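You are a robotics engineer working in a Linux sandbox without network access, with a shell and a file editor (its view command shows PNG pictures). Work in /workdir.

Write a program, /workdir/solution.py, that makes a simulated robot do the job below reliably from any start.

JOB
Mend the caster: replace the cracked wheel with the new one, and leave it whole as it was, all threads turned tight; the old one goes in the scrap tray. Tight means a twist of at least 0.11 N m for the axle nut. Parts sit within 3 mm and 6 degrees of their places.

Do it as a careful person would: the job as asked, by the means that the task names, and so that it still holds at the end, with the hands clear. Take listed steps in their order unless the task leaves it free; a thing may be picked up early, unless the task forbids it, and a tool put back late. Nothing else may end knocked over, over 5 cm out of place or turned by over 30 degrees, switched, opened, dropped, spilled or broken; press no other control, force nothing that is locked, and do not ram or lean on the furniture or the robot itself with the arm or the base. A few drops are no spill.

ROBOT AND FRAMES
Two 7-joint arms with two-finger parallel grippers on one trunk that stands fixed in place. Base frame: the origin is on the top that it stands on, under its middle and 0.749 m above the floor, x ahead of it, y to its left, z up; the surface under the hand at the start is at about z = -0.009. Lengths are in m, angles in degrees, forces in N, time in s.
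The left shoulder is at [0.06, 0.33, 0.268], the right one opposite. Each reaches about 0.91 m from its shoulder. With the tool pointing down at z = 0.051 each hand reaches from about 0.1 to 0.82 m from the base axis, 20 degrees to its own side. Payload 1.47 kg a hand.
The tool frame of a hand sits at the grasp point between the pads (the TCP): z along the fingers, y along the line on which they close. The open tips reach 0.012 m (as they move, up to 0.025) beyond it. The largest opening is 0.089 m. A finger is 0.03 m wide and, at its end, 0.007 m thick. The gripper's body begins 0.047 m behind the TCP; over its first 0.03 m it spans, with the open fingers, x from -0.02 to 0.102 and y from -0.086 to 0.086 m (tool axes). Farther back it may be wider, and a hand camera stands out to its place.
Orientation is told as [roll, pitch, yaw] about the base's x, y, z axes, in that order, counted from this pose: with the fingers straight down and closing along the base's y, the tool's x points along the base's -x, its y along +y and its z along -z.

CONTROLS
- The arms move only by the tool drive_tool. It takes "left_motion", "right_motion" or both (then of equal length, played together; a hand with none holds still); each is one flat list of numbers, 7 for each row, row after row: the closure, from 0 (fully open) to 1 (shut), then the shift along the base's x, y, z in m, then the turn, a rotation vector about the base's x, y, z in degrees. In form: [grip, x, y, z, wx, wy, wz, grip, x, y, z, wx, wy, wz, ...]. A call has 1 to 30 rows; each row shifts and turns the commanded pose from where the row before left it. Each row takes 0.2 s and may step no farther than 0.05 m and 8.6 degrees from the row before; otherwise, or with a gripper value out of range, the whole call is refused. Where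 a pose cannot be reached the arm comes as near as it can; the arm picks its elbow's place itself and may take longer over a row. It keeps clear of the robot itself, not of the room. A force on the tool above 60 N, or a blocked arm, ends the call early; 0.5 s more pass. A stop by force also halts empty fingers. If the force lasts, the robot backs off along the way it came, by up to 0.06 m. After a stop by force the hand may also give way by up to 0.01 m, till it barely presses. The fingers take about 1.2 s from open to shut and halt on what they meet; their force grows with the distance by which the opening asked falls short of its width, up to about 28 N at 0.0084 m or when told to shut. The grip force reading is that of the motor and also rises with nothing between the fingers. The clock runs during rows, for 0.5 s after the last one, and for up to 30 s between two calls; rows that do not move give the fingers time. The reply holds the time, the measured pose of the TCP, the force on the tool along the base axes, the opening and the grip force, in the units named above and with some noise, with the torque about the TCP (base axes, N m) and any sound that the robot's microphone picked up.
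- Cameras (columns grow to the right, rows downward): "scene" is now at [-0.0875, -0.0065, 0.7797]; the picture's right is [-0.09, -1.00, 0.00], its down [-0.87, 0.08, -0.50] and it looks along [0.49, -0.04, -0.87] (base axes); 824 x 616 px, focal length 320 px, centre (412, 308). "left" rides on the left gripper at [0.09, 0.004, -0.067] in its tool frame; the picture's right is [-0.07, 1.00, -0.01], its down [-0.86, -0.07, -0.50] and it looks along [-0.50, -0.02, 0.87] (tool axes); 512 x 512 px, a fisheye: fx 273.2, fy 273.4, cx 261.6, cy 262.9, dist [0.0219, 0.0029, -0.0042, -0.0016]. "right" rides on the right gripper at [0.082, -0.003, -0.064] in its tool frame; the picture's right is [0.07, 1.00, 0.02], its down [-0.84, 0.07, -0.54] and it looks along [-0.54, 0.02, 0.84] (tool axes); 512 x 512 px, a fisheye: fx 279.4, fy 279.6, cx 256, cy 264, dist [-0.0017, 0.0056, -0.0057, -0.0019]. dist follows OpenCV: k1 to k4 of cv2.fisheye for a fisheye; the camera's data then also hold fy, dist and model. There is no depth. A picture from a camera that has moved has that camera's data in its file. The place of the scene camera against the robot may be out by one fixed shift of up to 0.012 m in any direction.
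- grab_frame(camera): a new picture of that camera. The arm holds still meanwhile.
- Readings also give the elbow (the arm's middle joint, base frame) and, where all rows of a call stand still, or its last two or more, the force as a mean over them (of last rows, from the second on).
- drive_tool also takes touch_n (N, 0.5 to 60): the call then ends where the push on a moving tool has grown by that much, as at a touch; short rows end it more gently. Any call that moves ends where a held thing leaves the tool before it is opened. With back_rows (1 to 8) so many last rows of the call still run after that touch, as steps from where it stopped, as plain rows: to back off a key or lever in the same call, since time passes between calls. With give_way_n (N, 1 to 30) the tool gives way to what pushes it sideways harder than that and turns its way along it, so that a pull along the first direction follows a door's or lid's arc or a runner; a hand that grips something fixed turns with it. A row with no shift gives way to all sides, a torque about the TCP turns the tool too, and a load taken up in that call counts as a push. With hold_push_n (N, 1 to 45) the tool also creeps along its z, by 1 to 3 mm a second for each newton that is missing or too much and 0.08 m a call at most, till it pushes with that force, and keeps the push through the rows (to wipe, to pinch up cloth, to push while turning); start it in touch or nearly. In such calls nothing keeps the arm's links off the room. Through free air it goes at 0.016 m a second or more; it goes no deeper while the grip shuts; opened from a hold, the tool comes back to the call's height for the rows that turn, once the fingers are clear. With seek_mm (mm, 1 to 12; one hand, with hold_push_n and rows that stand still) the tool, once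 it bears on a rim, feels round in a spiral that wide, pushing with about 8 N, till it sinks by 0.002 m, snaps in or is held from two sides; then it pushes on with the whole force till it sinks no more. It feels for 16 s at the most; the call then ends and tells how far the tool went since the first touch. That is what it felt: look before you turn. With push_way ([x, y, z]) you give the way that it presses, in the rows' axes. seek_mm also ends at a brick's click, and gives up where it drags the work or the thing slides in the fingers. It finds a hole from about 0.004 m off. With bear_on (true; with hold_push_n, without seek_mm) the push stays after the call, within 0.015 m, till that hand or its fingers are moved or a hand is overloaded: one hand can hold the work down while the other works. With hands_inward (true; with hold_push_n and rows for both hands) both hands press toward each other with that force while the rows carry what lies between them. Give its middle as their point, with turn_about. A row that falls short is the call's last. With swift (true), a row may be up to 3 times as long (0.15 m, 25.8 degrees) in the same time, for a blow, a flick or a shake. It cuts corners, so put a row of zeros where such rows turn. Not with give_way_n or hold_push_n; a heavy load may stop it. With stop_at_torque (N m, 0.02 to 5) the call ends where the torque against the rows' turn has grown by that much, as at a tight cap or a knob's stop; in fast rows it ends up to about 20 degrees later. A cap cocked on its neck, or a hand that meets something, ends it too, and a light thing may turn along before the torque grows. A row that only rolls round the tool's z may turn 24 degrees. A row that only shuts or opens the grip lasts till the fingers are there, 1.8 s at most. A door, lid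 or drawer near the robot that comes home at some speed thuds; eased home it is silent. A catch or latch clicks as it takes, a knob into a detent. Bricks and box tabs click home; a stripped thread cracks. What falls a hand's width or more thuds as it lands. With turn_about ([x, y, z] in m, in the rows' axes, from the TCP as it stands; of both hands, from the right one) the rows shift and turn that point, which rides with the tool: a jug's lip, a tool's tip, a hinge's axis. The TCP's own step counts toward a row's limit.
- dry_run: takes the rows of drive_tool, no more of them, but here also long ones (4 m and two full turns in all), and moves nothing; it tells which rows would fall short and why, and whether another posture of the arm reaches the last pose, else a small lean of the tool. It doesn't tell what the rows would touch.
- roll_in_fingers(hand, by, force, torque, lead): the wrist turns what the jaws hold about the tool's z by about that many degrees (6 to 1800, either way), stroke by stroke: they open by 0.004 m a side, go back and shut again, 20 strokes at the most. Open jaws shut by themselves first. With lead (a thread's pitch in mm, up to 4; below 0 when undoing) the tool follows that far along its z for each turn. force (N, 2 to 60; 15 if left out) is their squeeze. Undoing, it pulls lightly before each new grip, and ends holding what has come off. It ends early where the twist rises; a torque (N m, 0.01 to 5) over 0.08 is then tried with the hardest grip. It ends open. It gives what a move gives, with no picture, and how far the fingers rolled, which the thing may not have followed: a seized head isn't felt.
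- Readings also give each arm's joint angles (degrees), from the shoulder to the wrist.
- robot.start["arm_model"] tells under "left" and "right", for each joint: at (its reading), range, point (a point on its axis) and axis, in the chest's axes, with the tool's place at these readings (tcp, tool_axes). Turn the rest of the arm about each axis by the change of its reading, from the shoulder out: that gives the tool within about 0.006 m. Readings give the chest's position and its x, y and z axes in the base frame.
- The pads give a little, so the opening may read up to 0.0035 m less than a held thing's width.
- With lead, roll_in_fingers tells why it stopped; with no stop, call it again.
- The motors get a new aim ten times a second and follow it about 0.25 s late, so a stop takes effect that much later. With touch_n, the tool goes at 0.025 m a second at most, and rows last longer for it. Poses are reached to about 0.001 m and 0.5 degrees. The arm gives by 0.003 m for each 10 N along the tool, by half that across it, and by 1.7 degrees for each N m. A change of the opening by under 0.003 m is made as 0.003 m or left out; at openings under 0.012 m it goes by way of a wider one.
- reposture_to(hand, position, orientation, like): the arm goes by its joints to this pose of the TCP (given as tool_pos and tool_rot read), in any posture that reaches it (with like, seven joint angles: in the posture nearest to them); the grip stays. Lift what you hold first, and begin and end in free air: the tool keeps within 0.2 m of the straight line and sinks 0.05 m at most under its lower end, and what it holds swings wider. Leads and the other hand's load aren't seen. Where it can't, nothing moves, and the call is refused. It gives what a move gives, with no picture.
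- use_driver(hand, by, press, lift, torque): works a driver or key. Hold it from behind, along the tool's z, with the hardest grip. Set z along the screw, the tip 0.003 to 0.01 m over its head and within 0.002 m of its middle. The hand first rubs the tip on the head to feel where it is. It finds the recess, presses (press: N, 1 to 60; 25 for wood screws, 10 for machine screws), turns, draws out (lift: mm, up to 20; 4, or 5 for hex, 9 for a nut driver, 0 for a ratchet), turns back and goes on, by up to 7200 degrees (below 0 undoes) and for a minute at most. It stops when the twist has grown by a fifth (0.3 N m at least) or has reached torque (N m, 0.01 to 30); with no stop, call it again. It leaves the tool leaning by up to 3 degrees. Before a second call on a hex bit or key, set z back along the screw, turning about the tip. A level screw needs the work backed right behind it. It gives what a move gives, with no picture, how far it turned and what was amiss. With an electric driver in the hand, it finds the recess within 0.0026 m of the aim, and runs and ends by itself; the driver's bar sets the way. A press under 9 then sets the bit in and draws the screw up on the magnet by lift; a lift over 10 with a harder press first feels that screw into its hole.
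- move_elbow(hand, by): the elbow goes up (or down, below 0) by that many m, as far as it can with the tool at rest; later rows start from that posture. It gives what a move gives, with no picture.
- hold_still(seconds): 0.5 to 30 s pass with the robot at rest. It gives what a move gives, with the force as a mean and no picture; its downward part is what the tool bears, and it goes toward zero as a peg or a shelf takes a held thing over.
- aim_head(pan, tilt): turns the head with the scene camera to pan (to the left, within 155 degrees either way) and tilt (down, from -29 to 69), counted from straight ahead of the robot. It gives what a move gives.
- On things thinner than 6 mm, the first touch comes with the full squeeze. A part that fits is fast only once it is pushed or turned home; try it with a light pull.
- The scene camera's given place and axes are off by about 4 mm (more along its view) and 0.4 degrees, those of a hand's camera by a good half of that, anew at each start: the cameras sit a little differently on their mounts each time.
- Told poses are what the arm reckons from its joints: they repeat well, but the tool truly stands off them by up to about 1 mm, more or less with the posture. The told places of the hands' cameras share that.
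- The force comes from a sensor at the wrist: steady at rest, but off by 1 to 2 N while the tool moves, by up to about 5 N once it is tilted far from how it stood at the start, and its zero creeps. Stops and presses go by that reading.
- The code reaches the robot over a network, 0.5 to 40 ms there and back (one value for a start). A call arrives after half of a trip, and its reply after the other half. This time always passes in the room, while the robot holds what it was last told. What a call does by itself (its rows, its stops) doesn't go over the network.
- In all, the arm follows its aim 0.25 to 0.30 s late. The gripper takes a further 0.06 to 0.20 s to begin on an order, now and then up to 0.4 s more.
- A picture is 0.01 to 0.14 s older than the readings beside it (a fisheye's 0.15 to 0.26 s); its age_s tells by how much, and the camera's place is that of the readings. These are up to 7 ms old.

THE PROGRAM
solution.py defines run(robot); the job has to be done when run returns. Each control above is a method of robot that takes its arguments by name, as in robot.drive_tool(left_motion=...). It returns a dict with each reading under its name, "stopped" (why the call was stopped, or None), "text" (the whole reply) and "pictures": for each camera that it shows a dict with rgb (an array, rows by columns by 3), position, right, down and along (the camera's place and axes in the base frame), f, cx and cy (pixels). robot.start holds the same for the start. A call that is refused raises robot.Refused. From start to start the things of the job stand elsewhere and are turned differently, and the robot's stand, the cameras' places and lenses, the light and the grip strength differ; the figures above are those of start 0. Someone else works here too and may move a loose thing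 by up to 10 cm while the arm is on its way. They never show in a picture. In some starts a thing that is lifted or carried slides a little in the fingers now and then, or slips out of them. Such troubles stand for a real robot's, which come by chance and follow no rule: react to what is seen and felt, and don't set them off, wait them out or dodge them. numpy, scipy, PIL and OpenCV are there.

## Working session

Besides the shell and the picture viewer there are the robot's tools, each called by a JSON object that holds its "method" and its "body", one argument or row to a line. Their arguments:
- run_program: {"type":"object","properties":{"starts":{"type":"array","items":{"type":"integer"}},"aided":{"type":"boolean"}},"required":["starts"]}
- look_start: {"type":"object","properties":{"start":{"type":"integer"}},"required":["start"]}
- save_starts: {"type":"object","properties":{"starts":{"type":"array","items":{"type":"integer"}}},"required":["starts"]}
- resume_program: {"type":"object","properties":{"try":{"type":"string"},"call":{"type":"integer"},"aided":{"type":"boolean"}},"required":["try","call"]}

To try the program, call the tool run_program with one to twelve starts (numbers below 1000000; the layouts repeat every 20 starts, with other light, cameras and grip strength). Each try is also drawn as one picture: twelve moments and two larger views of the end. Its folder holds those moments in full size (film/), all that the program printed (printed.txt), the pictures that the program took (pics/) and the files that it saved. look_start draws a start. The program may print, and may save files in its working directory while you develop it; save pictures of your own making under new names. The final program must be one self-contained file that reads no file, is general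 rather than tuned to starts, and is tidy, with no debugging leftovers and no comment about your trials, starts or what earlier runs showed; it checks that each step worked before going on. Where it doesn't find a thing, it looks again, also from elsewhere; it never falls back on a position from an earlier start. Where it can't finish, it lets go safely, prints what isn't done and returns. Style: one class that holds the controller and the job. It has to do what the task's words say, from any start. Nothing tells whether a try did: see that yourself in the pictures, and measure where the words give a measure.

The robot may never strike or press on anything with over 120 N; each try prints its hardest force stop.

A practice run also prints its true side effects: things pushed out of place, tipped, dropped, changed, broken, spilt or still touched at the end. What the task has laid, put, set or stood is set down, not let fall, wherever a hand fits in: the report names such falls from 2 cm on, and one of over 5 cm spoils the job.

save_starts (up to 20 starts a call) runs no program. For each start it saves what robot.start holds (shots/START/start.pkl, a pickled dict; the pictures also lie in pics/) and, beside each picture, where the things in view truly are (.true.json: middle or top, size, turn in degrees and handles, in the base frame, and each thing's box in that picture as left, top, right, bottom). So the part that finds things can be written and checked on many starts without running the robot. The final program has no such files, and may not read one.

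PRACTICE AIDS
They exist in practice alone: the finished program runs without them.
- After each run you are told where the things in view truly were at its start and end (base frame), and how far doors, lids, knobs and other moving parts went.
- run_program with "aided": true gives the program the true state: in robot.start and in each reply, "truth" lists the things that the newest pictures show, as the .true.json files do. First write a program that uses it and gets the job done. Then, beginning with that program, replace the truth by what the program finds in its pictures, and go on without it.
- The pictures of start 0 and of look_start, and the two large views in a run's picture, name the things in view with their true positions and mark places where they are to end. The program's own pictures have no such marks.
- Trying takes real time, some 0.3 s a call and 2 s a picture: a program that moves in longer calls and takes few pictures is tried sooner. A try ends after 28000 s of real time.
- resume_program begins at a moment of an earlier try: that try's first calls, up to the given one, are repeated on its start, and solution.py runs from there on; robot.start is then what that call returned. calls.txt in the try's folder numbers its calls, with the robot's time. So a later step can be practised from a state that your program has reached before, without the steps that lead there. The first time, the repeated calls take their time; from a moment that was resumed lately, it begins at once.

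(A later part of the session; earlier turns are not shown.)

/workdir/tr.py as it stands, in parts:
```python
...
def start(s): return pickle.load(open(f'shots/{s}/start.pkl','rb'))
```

View /workdir/v/a.png

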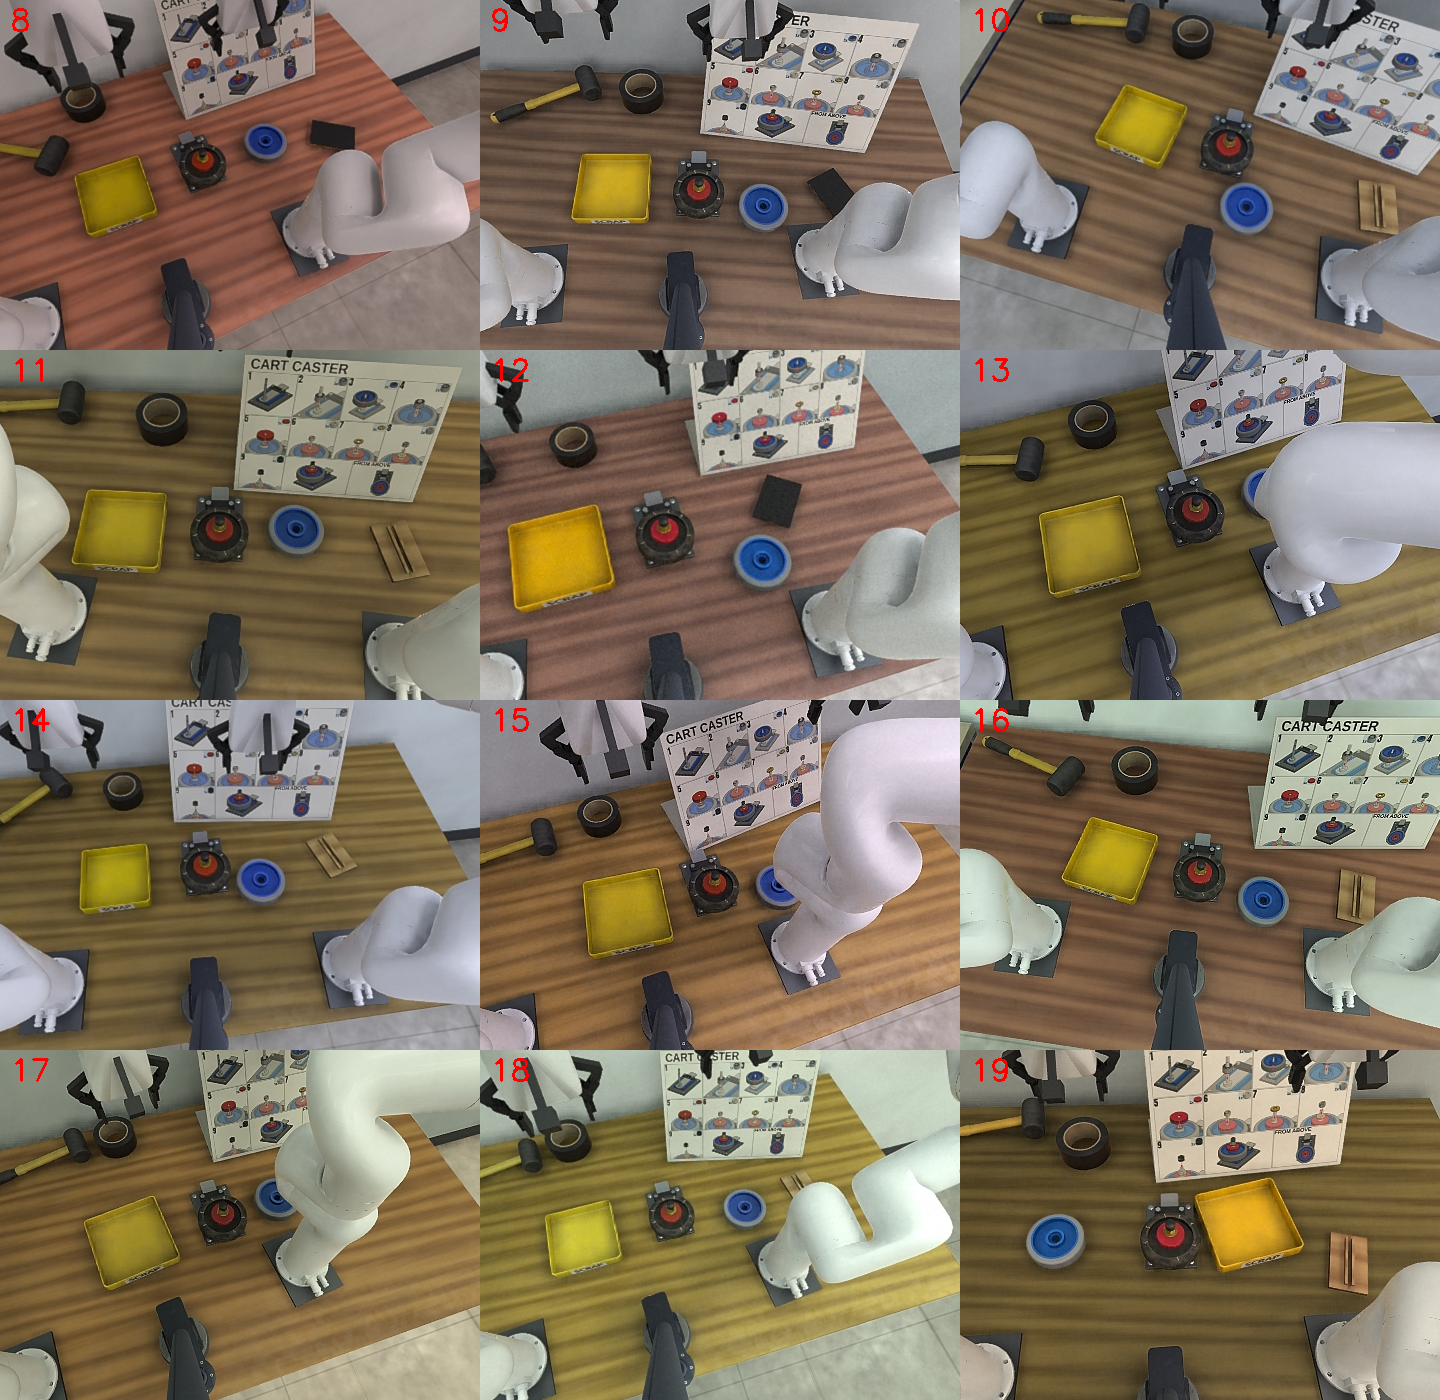

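```bash
cd /workdir && cat > core0.py <<'E'
import pickle
import numpy as np, cv2
from scipy.spatial.transform import Rotation as Rot
R0 = np.diag([-1., 1., -1.])
def ori(yaw=0, pitch=0, roll=0):
    return Rot.from_euler('xyz', [roll, pitch, yaw], degrees=True).as_matrix() @ R0
class B:
    def __init__(s, robot):
        s.r = robot; s.last = robot.start; s.n = 0
        s.grip = {h: 1 - robot.start[h + '_finger_gap'] / 0.089 for h in ('left', 'right')}
        s.grip = {h: float(np.clip(g, 0, 1)) for h, g in s.grip.items()}
    def pos(s, h): return np.array(s.last[h + '_tool_pos'])
    def rot(s, h): return Rot.from_euler('xyz', s.last[h + '_tool_rot'], degrees=True).as_matrix() @ R0
    def show(s, h, tag=''):
        L = s.last
        extra = [l for l in L['text'].split('\n') if not l.startswith(('left_', 'right_', 'clock', 'chest', 'head'))]
        print(tag, 't', L['clock'], 'p', L[h + '_tool_pos'], 'r', L[h + '_tool_rot'], 'F', L[h + '_wrist_force'], 'M', L[h + '_moment'], 'gap', L[h + '_finger_gap'], L[h + '_grasp_force'], L['stopped'], extra)
    def move(s, h, p=None, R=None, gap=None, step=0.04, ang=8., **kw):
        if gap is not None: s.grip[h] = float(np.clip(1 - gap / 0.089, 0, 1))
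        d = np.zeros(3) if p is None else np.array(p) - s.pos(h)
        w = np.zeros(3) if R is None else Rot.from_matrix(R @ s.rot(h).T).as_rotvec(degrees=True)
        n = int(max(1, np.ceil(np.linalg.norm(d) / step), np.ceil(np.linalg.norm(w) / ang)))
        row = [s.grip[h]] + list(d / n) + list(w / n)
        while n > 0:
            k = min(n, 30); n -= k
            s.last = s.r.drive_tool(**{h + '_motion': [float(x) for x in row] * k}, **kw)
            if s.last['stopped']: break
        return s.last
    def rows(s, h, rows, **kw):
        s.last = s.r.drive_tool(**{h + '_motion': [float(x) for r in rows for x in r]}, **kw)
        s.grip[h] = float(rows[-1][0])
        return s.last
    def pic(s, cam, name):
        r = s.r.grab_frame(camera=cam)
        p = dict(r['pictures'][cam]); p['truth'] = r.get('truth')
        p['read'] = {k: v for k, v in s.last.items() if k not in ('pictures', 'text', 'truth')}
        pickle.dump(p, open(name + '.pkl', 'wb'))
        return p
    def truth(s):
        return {t['name']: t for t in s.last.get('truth', [])}
E
cat core0.py > solution.py; cat >> solution.py <<'E'
def run(robot):
    b = B(robot); h='right'
    print(robot.start['truth'])
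    b.move('left',[0.35,0.35,0.35])
    print(b.last.keys(), b.last['pictures'].keys()); print(b.last['text'])
    b.move(h,[0.30,-0.30,0.30],ori(0,-20))
    for i,(y,z) in enumerate([(-0.29,0.20),(-0.45,0.20),(-0.45,0.12),(-0.29,0.12)]):
        b.move(h,[0.36 if z>.15 else .34,y,z],ori(10,-35)); b.show(h); b.pic(h,f'leaf{i}')
    b.move(h,[0.28,-0.396,0.08],ori(0,0)); b.show(h); b.pic(h,'rest')
    b.move(h,[0.28,-0.25,0.2],ori(0,0)); b.show(h)
    b.move(h,[0.264,-0.085,0.16],ori(0,0)); b.show(h); b.pic(h,'c0')
    b.move(h,[0.264,-0.085,0.125],ori(0,0)); b.show(h); b.pic(h,'c1')
    b.move(h,[0.264,-0.085,0.125],ori(90,0)); b.show(h); b.pic(h,'c2')
    b.move(h,[0.264,-0.095,0.10],ori(90,-35)); b.show(h); p=b.pic(h,'c3'); print(p['truth'])
    b.move(h,[0.264,-0.19,0.10],ori(90,-35)); 
    b.move(h,[0.264,-0.19,0.06],ori(90,-35)); b.show(h); p=b.pic(h,'c4');print(p['truth'])
    b.move(h,[0.2,-0.19,0.15],ori(90,0)); b.show(h)
    b.move(h,[0.12,-0.145,0.15],ori(180,0)); b.show(h)
    b.move(h,[0.07,-0.145,0.08],ori(180,0)); b.show(h); b.pic(h,'w0'); b.pic('scene','s0')
    print(b.last['text'])
E
```

```text
(no output)
```

{"method": "run_program", "body": {
  "starts": [0],
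  "aided": true
}}

```text
start 0: the program ran to its end; ended at 23 s after 29 calls; force stops 0; side effects: none; picture: runs/002_start0/film.png
truly, at the start (base frame, m): new wheel middle [0.055, -0.145, 0.006], turned 89.0 degrees; thread guard middle [0.264, -0.085, 0.068], turned -86.0 degrees; thick washer middle [0.264, -0.085, 0.085], turned -86.0 degrees; axle nut middle [0.264, -0.085, 0.093], turned -86.0 degrees; axle cap middle [0.264, -0.085, 0.108], turned -86.0 degrees; cracked wheel middle [0.264, -0.085, 0.046], turned -86.0 degrees; scrap top [0.272, 0.121, -0.005], turned -87.0 degrees; caster leaflet middle [0.511, -0.347, 0.123], turned -80.0 degrees; washer rest middle [0.253, -0.396, -0.002], turned -27.0 degrees; scrap tray middle [0.272, 0.121, 0.009], turned -87.0 degrees; duct tape middle [0.558, 0.083, 0.014], turned -82.0 degrees
truly, at the end (base frame, m): new wheel middle [0.055, -0.145, 0.006], turned 89.0 degrees; thread guard middle [0.264, -0.085, 0.068], turned -86.0 degrees; axle spacer middle [0.264, -0.085, 0.078], turned -86.0 degrees; thick washer middle [0.264, -0.085, 0.085], turned -86.0 degrees; axle nut middle [0.264, -0.085, 0.093], turned -86.0 degrees; axle cap middle [0.264, -0.085, 0.108], turned -86.0 degrees; cracked wheel middle [0.264, -0.085, 0.046], turned -86.0 degrees; scrap top [0.272, 0.121, -0.005], turned -87.0 degrees; washer rest middle [0.253, -0.396, -0.002], turned -27.0 degrees; scrap tray middle [0.272, 0.121, 0.009], turned -87.0 degrees; caster leaflet middle [0.511, -0.347, 0.123], turned -80.0 degrees; rubber mallet middle [0.533, 0.447, 0.018], turned -59.0 degrees
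'yaw': -87.0, 'tilt': 0, 'foot_top_z': [-0.009, 0.028]}, {'name': 'washer rest', 'centre': [0.253, -0.396, -0.002], 'size': [0.081, 0.126, 0.015], 'yaw': -27.0, 'tilt': 0, 'foot_top_z': [-0.009, 0.006]}, {'name': 'caster leaflet', 'centre': [0.511, -0.347, 0.123], 'size': [0.418, 0.192, 0.264], 'yaw': -80.0, 'tilt': 0, 'foot_top_z': [-0.009, 0.255]}, {'name': 'duct tape', 'centre': [0.558, 0.083, 0.014], 'size': [0.112, 0.112, 0.047], 'yaw': -82.0, 'tilt': 180, 'foot_top_z': [-0.009, 0.038]}, {'name': 'rubber mallet', 'centre': [0.533, 0.447, 0.018], 'size': [0.303, 0.096, 0.055], 'yaw': -59.0, 'tilt': 0, 'foot_top_z': [-0.009, 0.046], 'handles': [[0.483, 0.529, 0.005]]}]
 t 21.1 p [0.1994, -0.1906, 0.1496] r [-0.3, -0.3, 89.5] F [-0.4, 0.1, -0.6] M [-0.01, -0.07, 0.0] gap 0.0889 0.0 None ["right joints allow a turn about the tool's z of: [360.0, -10.0]"]
 t 22.5 p [0.1772, -0.1766, 0.1509] r [0.1, 0.0, 114.8] F [-0.1, 0.2, -0.5] M [-0.05, -0.03, 0.01] gap 0.0889 0.2 None ['right hand out of reach, approached as far as the arm can: row 4 (row 4: joint 2, 7 at its end (1 is at the shoulder); short by 0.004 m and 5.0 degrees)', "right joints allow a turn about the tool's z of: [360.0, 0.0]"]
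 t 23.2 p [0.1739, -0.1753, 0.1498] r [0.0, 0.7, 115.8] F [-0.2, 0.2, -0.4] M [-0.03, -0.04, 0.0] gap 0.0889 0.1 None ['right hand out of reach, approached as far as the arm can: row 1 (row 1: joint 2, 7 at its end (1 is at the shoulder); short by 0.012 m and 6.0 degrees)', "right joints allow a turn about the tool's z of: [360.0, 0.0]"]
clock: 23.2
left_tool_pos: [0.3494, 0.3494, 0.3496]
left_tool_rot: [0.1, 0.1, -0.1]
left_wrist_force: [-0.4, 0.1, 0.1]
left_moment: [-0.01, -0.06, 0.0]
left_finger_gap: 0.0889
left_grasp_force: 0.1
left_joint angles: [34.5, -41.7, -24.8, 128.3, -16.3, 90.8, -164.8]
left_elbow: [-0.0591, 0.439, 0.518]
right_tool_pos: [0.1739, -0.1753, 0.1498]
right_tool_rot: [0.0, 0.7, 115.8]
right_wrist_force: [-0.2, 0.2, -0.4]
right_moment: [-0.03, -0.04, 0.0]
right_finger_gap: 0.0889
right_grasp_force: 0.1
right_joint angles: [135.0, -114.8, -51.8, 164.5, -58.9, 124.4, -175.4]
right_elbow: [0.287, -0.499, 0.1741]
right hand out of reach, approached as far as the arm can: row 1 (row 1: joint 2, 7 at its end (1 is at the shoulder); short by 0.012 m and 6.0 degrees)
right joints allow a turn about the tool's z of: [360.0, 0.0]
chest position: [0.0, 0.0001, 0.268]
chest axes: [[1.0, 0.0, 0.0], [0.0, 1.0, 0.0], [0.0, 0.0, 1.0]]
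head pan, tilt: [-5.1, 60.3]
```

```bash
cd /workdir && ls runs/002_start0 runs/002_start0/*/ | head -80; cut -c1-250 runs/002_start0/printed.txt | sed -n '2,3p;18,36p'; head -c 900 runs/002_start0/calls.txt
cat > mont.py <<'E'
import sys,pickle,cv2,numpy as np,glob
def load(f):
    if f.endswith('.pkl'): return pickle.load(open(f,'rb'))['rgb'][:,:,::-1].copy()
    return cv2.imread(f)
def mont(ims,cols,out='v/a.png'):
    h=max(i.shape[0] for i in ims); w=max(i.shape[1] for i in ims)
    ims=[cv2.copyMakeBorder(i,0,h-i.shape[0],0,w-i.shape[1],0) for i in ims]
    while len(ims)%cols: ims.append(np.zeros_like(ims[0]))
    cv2.imwrite(out,np.vstack([np.hstack(ims[i:i+cols]) for i in range(0,len(ims),cols)]))
if __name__=='__main__':
    cols=int(sys.argv[1]); sc=float(sys.argv[2])
    ims=[]
    for f in sys.argv[3:]:
        im=load(f)
        if im.shape[0]==512: im=im[::-1,::-1]
        im=cv2.resize(im,None,fx=sc,fy=sc,interpolation=cv2.INTER_CUBIC if sc>1 else cv2.INTER_AREA)
        cv2.putText(im,f.split('/')[-1][:-4],(5,18),0,0.6,(0,255,0),1); ims.append(im)
    mont(ims,cols)
E
```

```text
runs/002_start0:
c0.pkl
c1.pkl
c2.pkl
c3.pkl
c4.pkl
calls.txt
film
film.png
leaf0.pkl
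leaf1.pkl
leaf2.pkl
leaf3.pkl
pics
printed.txt
rest.pkl
s0.pkl
solution.py
w0.pkl

runs/002_start0/film/:
00_0s.png
01_6s.png
02_6s.png
03_11s.png
04_11s.png
05_17s.png
06_17s.png
07_22s.png
08_22s.png
09_23s.png
10_23s.png
11_23s.png

runs/002_start0/pics/:
000_left.json
000_left.png
000_right.json
000_right.png
000_scene.json
000_scene.png
004_right.json
004_right.png
007_right.json
007_right.png
009_right.json
009_right.png
011_right.json
011_right.png
013_right.json
013_right.png
017_right.json
017_right.png
019_right.json
019_right.png
022_right.json
022_right.png
024_right.json
024_right.png
027_right.json
027_right.png
032_right.json
032_right.png
033_scene.json
033_scene.png
dict_keys(['stopped', 'text', 'clock', 'left_tool_pos', 'left_tool_rot', 'left_wrist_force', 'left_moment', 'left_finger_gap', 'left_grasp_force', 'left_joint angles', 'left_elbow', 'right_tool_pos', 'right_tool_rot', 'right_wrist_force', 'right_mome
clock: 2.0
right_joint angles: [83.7, -45.5, -50.2, 122.4, -33.2, 90.6, -136.8]
right_elbow: [0.08, -0.5192, 0.4969]
left joints allow a turn about the tool's z of: [80.0, -360.0]
chest position: [0.0, 0.0001, 0.268]
chest axes: [[1.0, 0.0, 0.0], [0.0, 1.0, 0.0], [0.0, 0.0, 1.0]]
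head pan, tilt: [-5.1, 60.3]
 t 4.5 p [0.3603, -0.2893, 0.2001] r [0.1, -34.3, 9.9] F [-1.3, 0.9, -0.8] M [-0.09, -0.23, -0.09] gap 0.0889 0.0 None ["right joints allow a turn about the tool's z of: [360.0, -40.0]"]
 t 6.1 p [0.3594, -0.4508, 0.1996] r [0.1, -35.2, 10.1] F [-1.2, 0.5, -0.9] M [-0.05, -0.22, -0.07] gap 0.0889 0.0 None ["right joints allow a turn about the tool's z of: [360.0, 0.0]"]
 t 7.0 p [0.3498, -0.4486, 0.1566] r [-0.1, -35.2, 9.7] F [-1.3, 0.6, -0.7] M [-0.06, -0.21, -0.07] gap 0.0889 0.0 None ['right hand out of reach, approached as far as the arm can: row 2 (row 2: joint 2, 7 at its end (1 is at the shoulder); short by 
 t 8.2 p [0.346, -0.3651, 0.1373] r [-0.2, -34.7, 10.1] F [-1.2, 0.5, -0.9] M [-0.04, -0.23, -0.06] gap 0.0889 0.1 None ['right hand out of reach, approached as far as the arm can: row 3 (row 3: joint 4 at its end (1 is at the shoulder); short by 0.0
 t 9.8 p [0.28, -0.3962, 0.08] r [0.1, -0.1, -0.2] F [-0.3, 0.0, 0.1] M [0.01, -0.05, -0.01] gap 0.0889 0.1 None ["right joints allow a turn about the tool's z of: [360.0, -30.0]"]
 t 11.3 p [0.2798, -0.2495, 0.2001] r [-0.1, -0.2, -0.1] F [0.0, 0.0, -0.3] M [0.0, 0.0, -0.01] gap 0.0889 0.0 None ["right joints allow a turn about the tool's z of: [360.0, -90.0]"]
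 t 13.0 p [0.264, -0.0853, 0.16] r [-0.1, 0.1, 0.4] F [-0.3, 0.1, 0.1] M [-0.01, -0.06, 0.0] gap 0.0889 0.0 None ["right joints allow a turn about the tool's z of: [350.0, -100.0]"]
 t 13.8 p [0.2636, -0.0851, 0.1251] r [0.0, 0.1, -0.1] F [0.0, 0.1, 0.0] M [-0.01, 0.01, 0.0] gap 0.0889 0.1 None ["right joints allow a turn about the tool's z of: [310.0, -90.0]"]
 t 16.8 p [0.2641, -0.0854, 0.1248] r [0.4, -0.1, 89.9] F [0.1, 0.3, -0.3] M [-0.04, 0.01, 0.0] gap 0.0889 0.0 None ["right joints allow a turn about the tool's z of: [360.0, 0.0]"]
 t 18.3 p [0.2629, -0.0897, 0.1109] r [0.0, -20.6, 89.6] F [0.0, 0.1, 0.0] M [-0.03, 0.0, 0.01] gap 0.0889 0.0 None ['right hand out of reach, approached as far as the arm can: row 4 (row 4: joint 2, 7 at its end (1 is at the shoulder); short by 0.00
[{'name': 'new wheel', 'centre': [0.055, -0.145, 0.006], 'size': [0.121, 0.121, 0.031], 'yaw': 89.0, 'tilt': 0, 'foot_top_z': [-0.009, 0.022]}, {'name': 'thread guard', 'centre': [0.264, -0.085, 0.068], 'size': [0.054, 0.054, 0.012], 'yaw': -86.0, 't
 t 19.8 p [0.2629, -0.0908, 0.1106] r [0.0, -20.7, 89.6] F [0.1, 0.5, 0.1] M [-0.07, 0.0, 0.0] gap 0.0889 0.1 None ['right hand out of reach, approached as far as the arm can: row 1 (row 1: joint 2, 7 at its end (1 is at the shoulder); short by 0.036
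[{'name': 'new wheel', 'centre': [0.055, -0.145, 0.006], 'size': [0.121, 0.121, 0.031], 'yaw': 89.0, 'tilt': 0, 'foot_top_z': [-0.009, 0.022]}, {'name': 'thread guard', 'centre': [0.264, -0.085, 0.068], 'size': [0.054, 0.054, 0.012], 'yaw': -86.0, 't
1 2.0 s drive_tool
2 3.3 s drive_tool
3 4.5 s drive_tool
4 4.5 s grab_frame
5 6.1 s drive_tool
6 6.1 s grab_frame
7 7.0 s drive_tool
8 7.0 s grab_frame
9 8.2 s drive_tool
10 8.2 s grab_frame
11 9.8 s drive_tool
12 9.8 s grab_frame
13 11.3 s drive_tool
14 13.0 s drive_tool
15 13.0 s grab_frame
16 13.8 s drive_tool
17 13.8 s grab_frame
18 16.8 s drive_tool
19 16.8 s grab_frame
20 18.3 s drive_tool
21 18.3 s grab_frame
22 19.0 s drive_tool
23 19.8 s drive_tool
24 19.8 s grab_frame
25 21.1 s drive_tool
26 22.5 s drive_tool
27 23.2 s drive_tool
28 23.2 s grab_frame
29 23.3 s grab_frame
```

View /workdir/runs/002_start0/film.png

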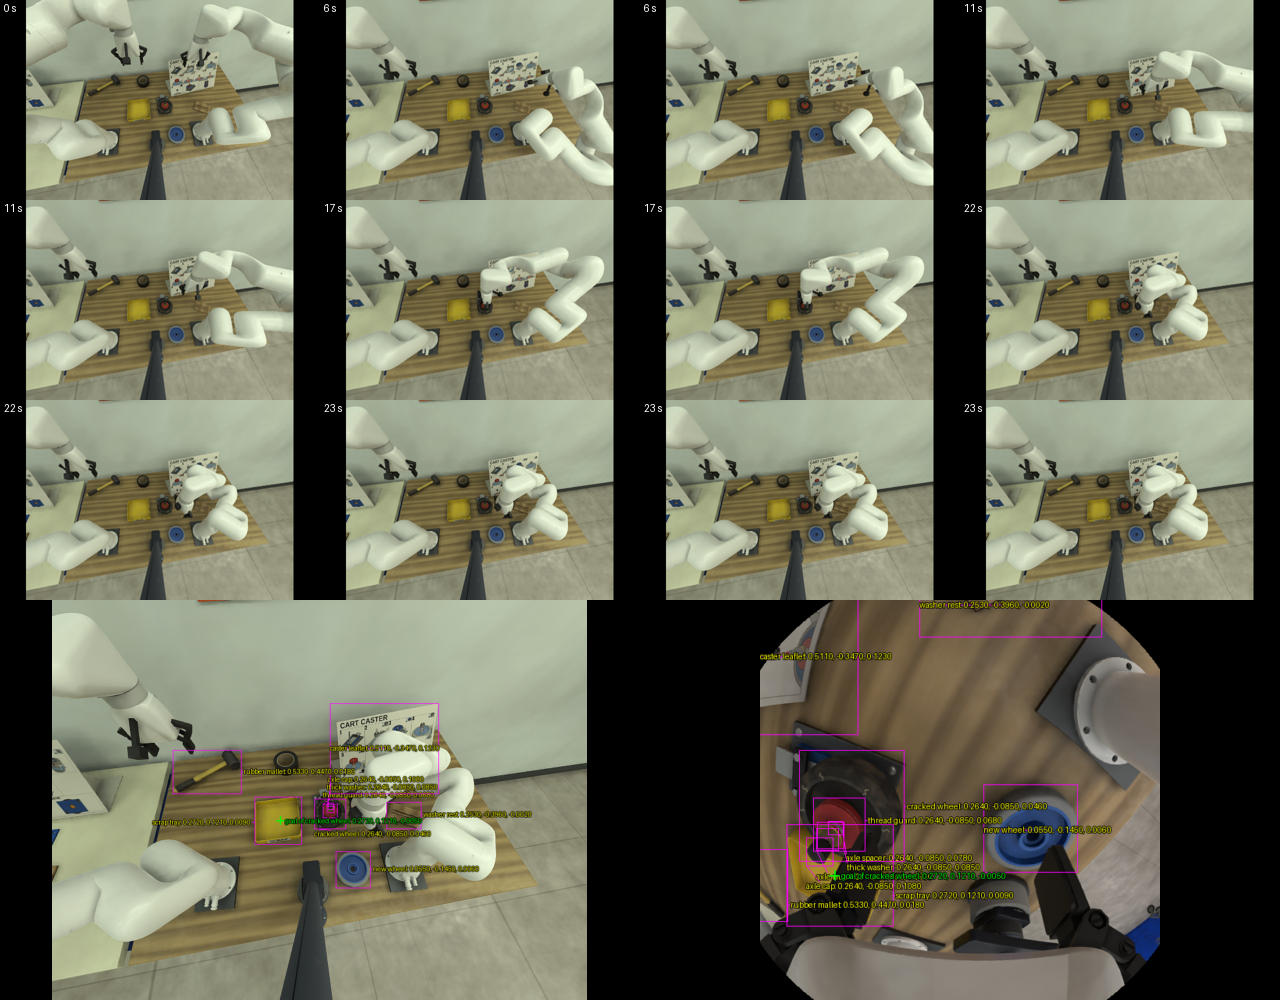

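```bash
cd /workdir && python3 mont.py 2 1.6 runs/002_start0/leaf{0,3}.pkl && cp v/a.png v/b.png && python3 mont.py 2 1.5 runs/002_start0/{rest,c1,c3,w0}.pkl
```

```text
(no output)
```

View /workdir/v/b.png

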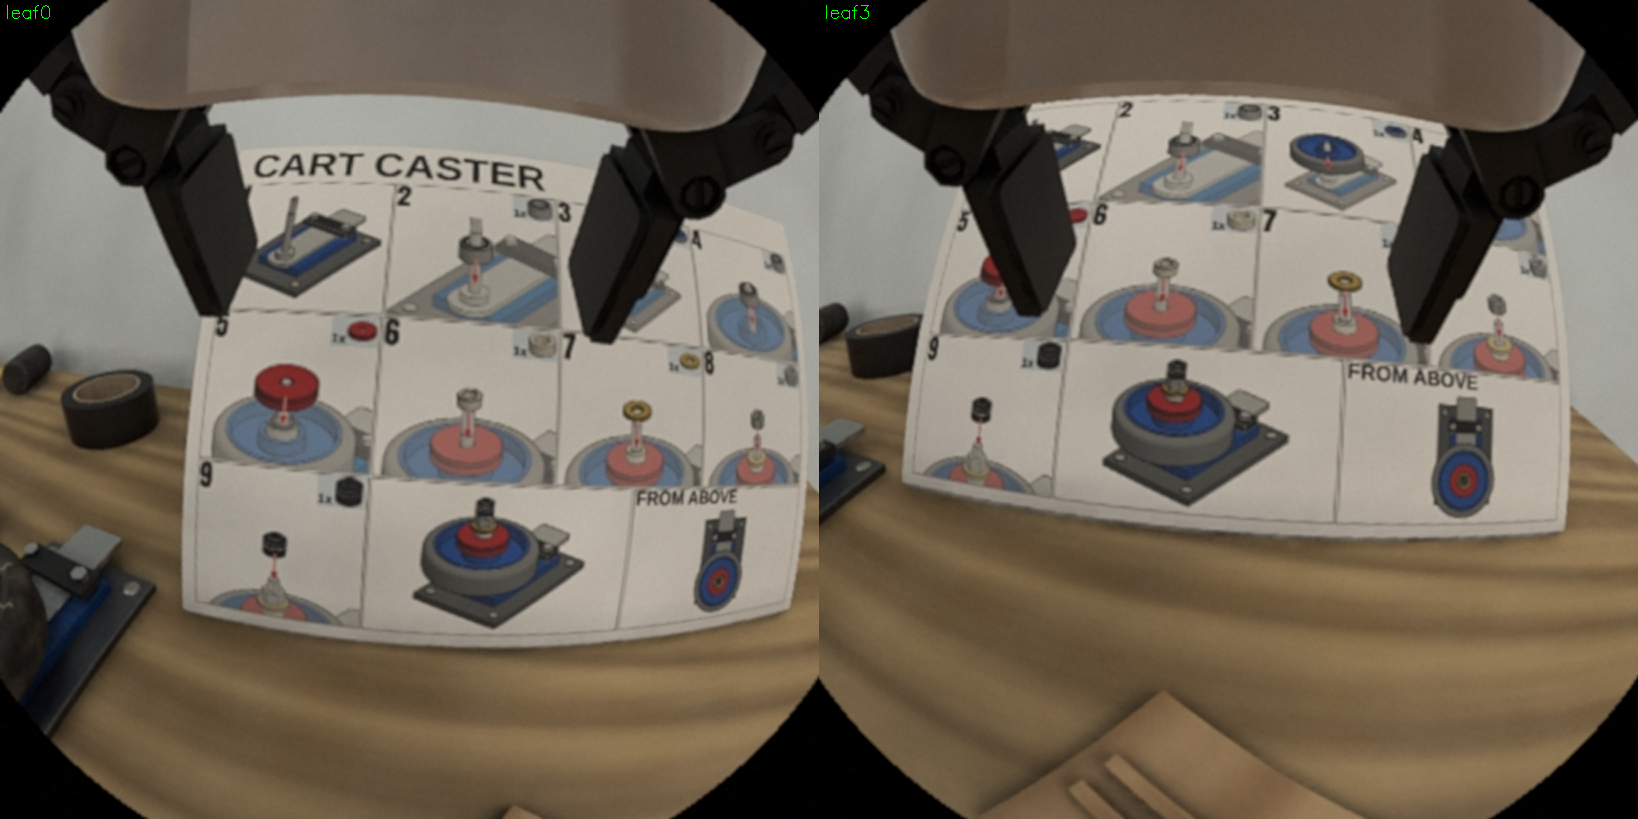

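View /workdir/v/a.png

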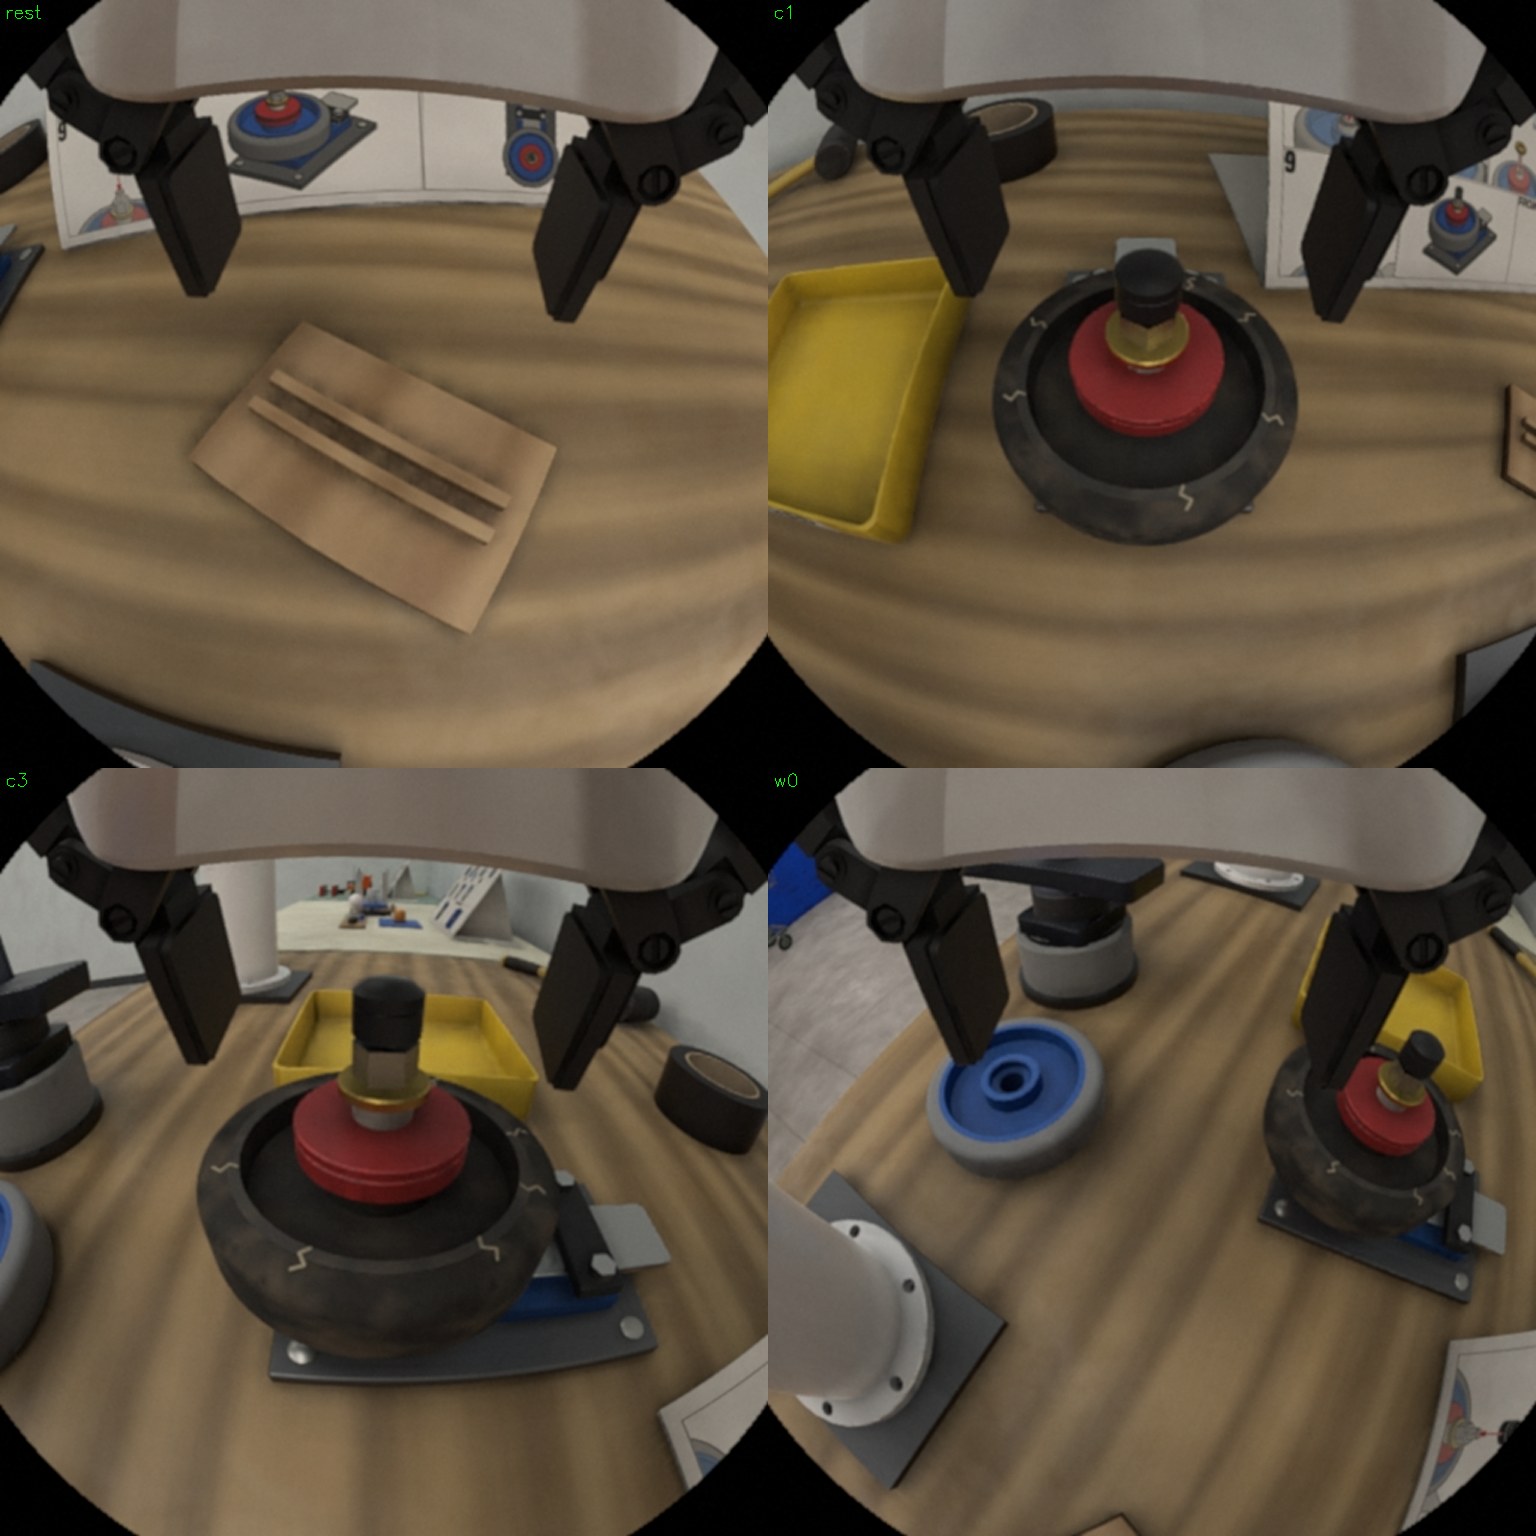

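```bash
cd /workdir && sed -i "s/extra = \[l for l in L\['text'\].split('\\\\n') if not l.startswith(('left_', 'right_', 'clock', 'chest', 'head'))\]/extra = [l.replace(' joints allow a turn about the tool', '') for l in L['text'].split('\\\\n') if not l.startswith(('left_', 'right_', 'clock', 'chest', 'head'))]/" core0.py && grep -n "extra =" core0.py
cat core0.py > solution.py; cat >> solution.py <<'E'
def run(robot):
    b = B(robot); h='right'
    b.move('left',[0.35,0.35,0.35])
    b.move(h,[0.28,-0.25,0.30],ori(0))
    b.move(h,[0.28,-0.25,0.05],ori(0))
    for g in [0.089,0.07,0.055,0.04,0.027,0.017,0.0]:
        b.move(h,[0.28,-0.25,0.025],ori(0)); b.move(h,gap=g); b.show(h,'gap%.3f'%g)
        b.pic(h,'g%d'%(g*1000))
        b.move(h,[0.28,-0.25,-0.005],step=0.001,touch_n=3); b.show(h,'  touch')
        b.last=robot.hold_still(seconds=0.5); b.show(h,'  still')
    b.move(h,[0.28,-0.25,0.17],ori(0),gap=0.04)
    b.move(h,[0.264,-0.085,0.17],ori(0))
    for yaw in (0,-90,-180):
        b.move(h,[0.264,-0.085,0.127],ori(yaw)); b.show(h)
        b.last=robot.hold_still(seconds=0.5); b.show(h,'  still'); b.pic(h,'cap%d'%-yaw)
        b.move(h,gap=0.0); b.show(h,'grip')
        b.last=robot.hold_still(seconds=0.5); b.show(h,'  still')
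        b.move(h,gap=0.04)
    b.move(h,[0.264,-0.085,0.127],ori(0)); b.show(h)
    b.move(h,gap=0.0); b.show(h,'grip'); b.pic(h,'capg')
    for i in range(8):
        b.rows(h,[[1,0,0,0.002,0,0,0]]); b.show(h,'pull')
    b.rows(h,[[1,0,0,0.02,0,0,0]]); b.show(h,'pull'); p=b.pic(h,'capup')
    print([t for t in p['truth'] if 'axle' in t['name']])
E
```

```text
16:        extra = [l.replace(' joints allow a turn about the tool', '') for l in L['text'].split('\n') if not l.startswith(('left_', 'right_', 'clock', 'chest', 'head'))]
```

{"method": "run_program", "body": {
  "starts": [0],
  "aided": true
}}

```text
start 0: the program ran to its end; ended at 87 s after 71 calls; force stops 0; side effects: cw cap is still touched; picture: runs/003_start0/film.png
truly, at the start (base frame, m): new wheel middle [0.055, -0.145, 0.006], turned 89.0 degrees; thread guard middle [0.264, -0.085, 0.068], turned -86.0 degrees; thick washer middle [0.264, -0.085, 0.085], turned -86.0 degrees; axle nut middle [0.264, -0.085, 0.093], turned -86.0 degrees; axle cap middle [0.264, -0.085, 0.108], turned -86.0 degrees; cracked wheel middle [0.264, -0.085, 0.046], turned -86.0 degrees; scrap top [0.272, 0.121, -0.005], turned -87.0 degrees; caster leaflet middle [0.511, -0.347, 0.123], turned -80.0 degrees; washer rest middle [0.253, -0.396, -0.002], turned -27.0 degrees; scrap tray middle [0.272, 0.121, 0.009], turned -87.0 degrees; duct tape middle [0.558, 0.083, 0.014], turned -82.0 degrees
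truly, at the end (base frame, m): new wheel middle [0.055, -0.145, 0.006], turned 89.0 degrees; thread guard middle [0.264, -0.085, 0.068], turned -86.0 degrees; thick washer middle [0.264, -0.085, 0.085], turned -86.0 degrees; axle nut middle [0.264, -0.085, 0.093], turned -86.0 degrees; axle cap middle [0.264, -0.085, 0.144], turned -84.0 degrees; cracked wheel middle [0.264, -0.085, 0.046], turned -86.0 degrees; scrap top [0.272, 0.121, -0.005], turned -87.0 degrees; scrap tray middle [0.272, 0.121, 0.009], turned -87.0 degrees; washer rest middle [0.253, -0.396, -0.002], turned -27.0 degrees; caster leaflet middle [0.511, -0.347, 0.123], turned -80.0 degrees; duct tape middle [0.558, 0.083, 0.014], turned -82.0 degrees; rubber mallet middle [0.533, 0.447, 0.018], turned -59.0 degrees
.127] r [-0.1, 0.1, 179.9] F [0.2, 0.0, -0.2] M [-0.01, 0.03, 0.01] gap 0.0395 0.1 None []
grip t 71.3 p [0.2639, -0.0852, 0.1269] r [0.0, 0.1, 179.9] F [0.2, -1.1, 0.0] M [-0.06, 0.0, -0.02] gap 0.0194 28.0 None ["right's z of: [130.0, -270.0]"]
  still t 72.3 p [0.2639, -0.0852, 0.1269] r [0.0, 0.1, 179.9] F [0.2, -1.2, -0.2] M [-0.07, 0.01, -0.02] gap 0.0194 27.4 None []
 t 78.6 p [0.2644, -0.0853, 0.1266] r [-0.3, 0.0, 4.2] F [-0.2, 0.1, -0.1] M [-0.02, -0.03, 0.0] gap 0.0391 0.1 None ["right hand out of reach, approached as far as the arm can: row 23 (row 23: the arm would meet the robot's body; short by 0.0 m and 4.0 degrees)", "right's z of: [0.0, -360.0]"]
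grip t 79.9 p [0.2646, -0.0854, 0.1276] r [-0.2, 0.0, 4.2] F [0.0, 1.0, -0.3] M [0.01, -0.03, 0.0] gap 0.0194 28.2 None ["right's z of: [0.0, -360.0]"]
pull t 80.7 p [0.2646, -0.0854, 0.1276] r [-0.2, 0.0, 4.2] F [1.1, 1.5, -5.7] M [0.02, -0.04, 0.0] gap 0.0194 27.7 None ["right's z of: [0.0, -360.0]"]
pull t 81.5 p [0.2645, -0.0851, 0.1317] r [-0.2, 0.0, 4.2] F [-0.1, 0.1, -0.2] M [-0.02, -0.01, 0.0] gap 0.0194 28.1 None ["right's z of: [0.0, -360.0]", 'heard: pop']
pull t 82.2 p [0.2648, -0.0852, 0.1328] r [-0.3, 0.0, 4.2] F [0.1, 0.1, -0.3] M [-0.02, 0.01, 0.0] gap 0.0194 28.1 None ["right's z of: [0.0, -360.0]"]
pull t 83.0 p [0.2646, -0.085, 0.1351] r [-0.2, 0.0, 4.2] F [0.0, 0.3, -0.2] M [-0.04, -0.01, 0.0] gap 0.0194 27.8 None ["right's z of: [0.0, -360.0]"]
pull t 83.7 p [0.2646, -0.085, 0.1369] r [-0.3, 0.0, 4.2] F [-0.1, 0.3, -0.4] M [-0.04, -0.02, 0.0] gap 0.0194 27.9 None ["right's z of: [0.0, -360.0]"]
pull t 84.5 p [0.2643, -0.0852, 0.1393] r [-0.3, 0.0, 4.2] F [-0.2, 0.2, -0.4] M [-0.02, -0.04, 0.01] gap 0.0194 28.0 None ["right's z of: [0.0, -360.0]"]
pull t 85.2 p [0.2644, -0.0851, 0.1412] r [-0.2, 0.0, 4.2] F [-0.2, 0.2, -0.5] M [-0.03, -0.04, 0.01] gap 0.0194 28.1 None ["right's z of: [0.0, -360.0]"]
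pull t 86.0 p [0.2645, -0.0851, 0.1434] r [-0.2, 0.0, 4.2] F [0.1, 0.0, -0.6] M [0.0, 0.01, 0.0] gap 0.0194 27.7 None ["right's z of: [0.0, -360.0]"]
pull t 86.7 p [0.2643, -0.0848, 0.1632] r [-0.2, -0.2, 4.2] F [0.4, 0.8, -0.2] M [-0.11, 0.04, 0.0] gap 0.0194 28.0 None ["right's z of: [0.0, -360.0]"]
[{'name': 'axle nut', 'centre': [0.264, -0.085, 0.093], 'size': [0.016, 0.019, 0.011], 'yaw': -86.0, 'tilt': 0, 'foot_top_z': [0.088, 0.098]}, {'name': 'axle cap', 'centre': [0.264, -0.085, 0.144], 'size': [0.019, 0.019, 0.016], 'yaw': -84.0, 'tilt': 0, 'foot_top_z': [0.136, 0.151]}]
```

```bash
cd /workdir && head -36 runs/003_start0/printed.txt | grep -v "^gap" | cut -c1-190; python3 mont.py 3 1 runs/003_start0/{g17,g0,cap90,cap180,capg,capup}.pkl
```

```text
  touch t 12.4 p [0.2805, -0.25, 0.003] r [0.0, -0.2, 0.0] F [-0.1, -0.2, 0.3] M [0.05, -0.02, 0.01] gap 0.0889 0.1 stopped in row 24 (right hand): the force on the tool changed by as much a
  still t 13.4 p [0.2803, -0.25, 0.003] r [0.0, -0.2, -0.1] F [0.2, -0.1, 0.3] M [0.02, -0.01, 0.0] gap 0.0889 0.0 None []
  touch t 19.3 p [0.2801, -0.2508, 0.0094] r [0.0, 0.2, 0.0] F [0.0, 0.0, 0.1] M [-0.03, -0.04, 0.0] gap 0.0699 0.3 stopped in row 17 (right hand): the force on the tool changed by as much a
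  still t 20.3 p [0.2803, -0.2497, 0.0093] r [0.0, 0.3, 0.0] F [-0.5, 0.5, -0.1] M [-0.08, -0.06, -0.01] gap 0.0699 0.2 None []
  touch t 25.5 p [0.28, -0.2501, 0.0128] r [0.0, -0.3, 0.0] F [0.3, 0.3, 0.2] M [-0.03, 0.01, 0.01] gap 0.0547 0.1 stopped in row 15 (right hand): the force on the tool changed by as much as
  still t 26.5 p [0.2799, -0.2501, 0.0128] r [0.0, -0.3, 0.0] F [0.4, 0.2, 0.2] M [-0.04, -0.01, 0.01] gap 0.0547 0.5 None []
  touch t 31.4 p [0.2796, -0.2499, 0.0147] r [0.0, 0.2, 0.0] F [-0.3, 0.4, 0.3] M [-0.06, -0.07, 0.0] gap 0.0399 0.1 stopped in row 12 (right hand): the force on the tool changed by as much 
  still t 32.4 p [0.2796, -0.25, 0.0147] r [0.1, 0.2, 0.0] F [-0.2, 0.3, 0.2] M [-0.05, -0.06, 0.01] gap 0.0399 0.0 None []
  touch t 37.0 p [0.2801, -0.2501, 0.0157] r [0.1, 0.2, 0.0] F [-0.3, 0.0, 0.5] M [-0.03, -0.01, -0.01] gap 0.027 0.8 stopped in row 12 (right hand): the force on the tool changed by as much
  still t 38.0 p [0.2801, -0.25, 0.0158] r [0.1, 0.2, 0.1] F [0.1, 0.0, 0.2] M [-0.03, 0.0, -0.01] gap 0.027 0.3 None []
  touch t 42.8 p [0.2801, -0.25, 0.0158] r [0.0, -0.4, 0.1] F [0.0, 0.1, 0.1] M [-0.01, -0.02, 0.0] gap 0.0167 0.0 stopped in row 11 (right hand): the force on the tool changed by as much as
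  still t 43.8 p [0.28, -0.25, 0.0158] r [0.0, -0.4, 0.1] F [-0.1, 0.1, 0.1] M [-0.02, -0.03, 0.01] gap 0.0167 0.0 None []
  touch t 48.7 p [0.2802, -0.2499, 0.0149] r [-0.4, 0.2, 0.1] F [-0.3, -0.1, 0.6] M [-0.02, -0.01, 0.0] gap 0.0 22.6 stopped in row 12 (right hand): the force on the tool changed by as much 
  still t 49.7 p [0.2802, -0.2499, 0.0149] r [-0.4, 0.2, 0.1] F [-0.1, -0.1, 0.4] M [-0.02, -0.01, 0.0] gap 0.0 22.5 None []
 t 53.8 p [0.2644, -0.0851, 0.1273] r [0.0, 0.1, 0.0] F [-0.3, 0.1, 0.0] M [-0.01, -0.04, 0.01] gap 0.0399 0.1 None ["right's z of: [310.0, -90.0]"]
  still t 54.8 p [0.2643, -0.0851, 0.1274] r [0.0, 0.0, 0.0] F [-0.1, 0.2, -0.1] M [-0.02, -0.02, 0.01] gap 0.0399 0.1 None []
grip t 56.1 p [0.2643, -0.085, 0.1275] r [0.0, 0.0, 0.0] F [-0.2, 0.6, 0.1] M [0.01, -0.01, -0.01] gap 0.0194 28.2 None ["right's z of: [310.0, -90.0]"]
  still t 57.1 p [0.2643, -0.085, 0.1275] r [0.1, 0.0, 0.0] F [-0.2, 0.8, 0.0] M [0.02, -0.02, -0.02] gap 0.0194 27.8 None []
 t 61.4 p [0.2641, -0.0849, 0.1275] r [0.0, 0.2, -89.8] F [0.0, 0.1, -0.1] M [-0.03, 0.0, 0.0] gap 0.0395 0.1 None ["right's z of: [220.0, -180.0]"]
  still t 62.4 p [0.2643, -0.0848, 0.1276] r [0.0, 0.2, -89.7] F [-0.1, 0.1, -0.1] M [-0.03, -0.02, 0.0] gap 0.0395 0.1 None []
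grip t 63.8 p [0.2639, -0.0848, 0.1276] r [0.0, 0.2, -89.7] F [-1.6, 0.3, 0.2] M [-0.05, 0.01, -0.02] gap 0.0194 28.3 None ["right's z of: [220.0, -180.0]"]
  still t 64.8 p [0.264, -0.0848, 0.1276] r [-0.1, 0.2, -89.7] F [-1.7, 0.3, 0.1] M [-0.03, 0.02, -0.02] gap 0.0194 27.7 None []
 t 68.9 p [0.2639, -0.0848, 0.1272] r [-0.1, 0.1, 180.0] F [0.1, 0.1, -0.3] M [-0.01, 0.01, 0.0] gap 0.0395 0.1 None ["right's z of: [130.0, -270.0]"]
  still t 69.9 p [0.2639, -0.085, 0.127] r [-0.1, 0.1, 179.9] F [0.2, 0.0, -0.2] M [-0.01, 0.03, 0.01] gap 0.0395 0.1 None []
grip t 71.3 p [0.2639, -0.0852, 0.1269] r [0.0, 0.1, 179.9] F [0.2, -1.1, 0.0] M [-0.06, 0.0, -0.02] gap 0.0194 28.0 None ["right's z of: [130.0, -270.0]"]
  still t 72.3 p [0.2639, -0.0852, 0.1269] r [0.0, 0.1, 179.9] F [0.2, -1.2, -0.2] M [-0.07, 0.01, -0.02] gap 0.0194 27.4 None []
 t 78.6 p [0.2644, -0.0853, 0.1266] r [-0.3, 0.0, 4.2] F [-0.2, 0.1, -0.1] M [-0.02, -0.03, 0.0] gap 0.0391 0.1 None ["right hand out of reach, approached as far as the arm can: row 23 (row 
grip t 79.9 p [0.2646, -0.0854, 0.1276] r [-0.2, 0.0, 4.2] F [0.0, 1.0, -0.3] M [0.01, -0.03, 0.0] gap 0.0194 28.2 None ["right's z of: [0.0, -360.0]"]
pull t 80.7 p [0.2646, -0.0854, 0.1276] r [-0.2, 0.0, 4.2] F [1.1, 1.5, -5.7] M [0.02, -0.04, 0.0] gap 0.0194 27.7 None ["right's z of: [0.0, -360.0]"]
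```

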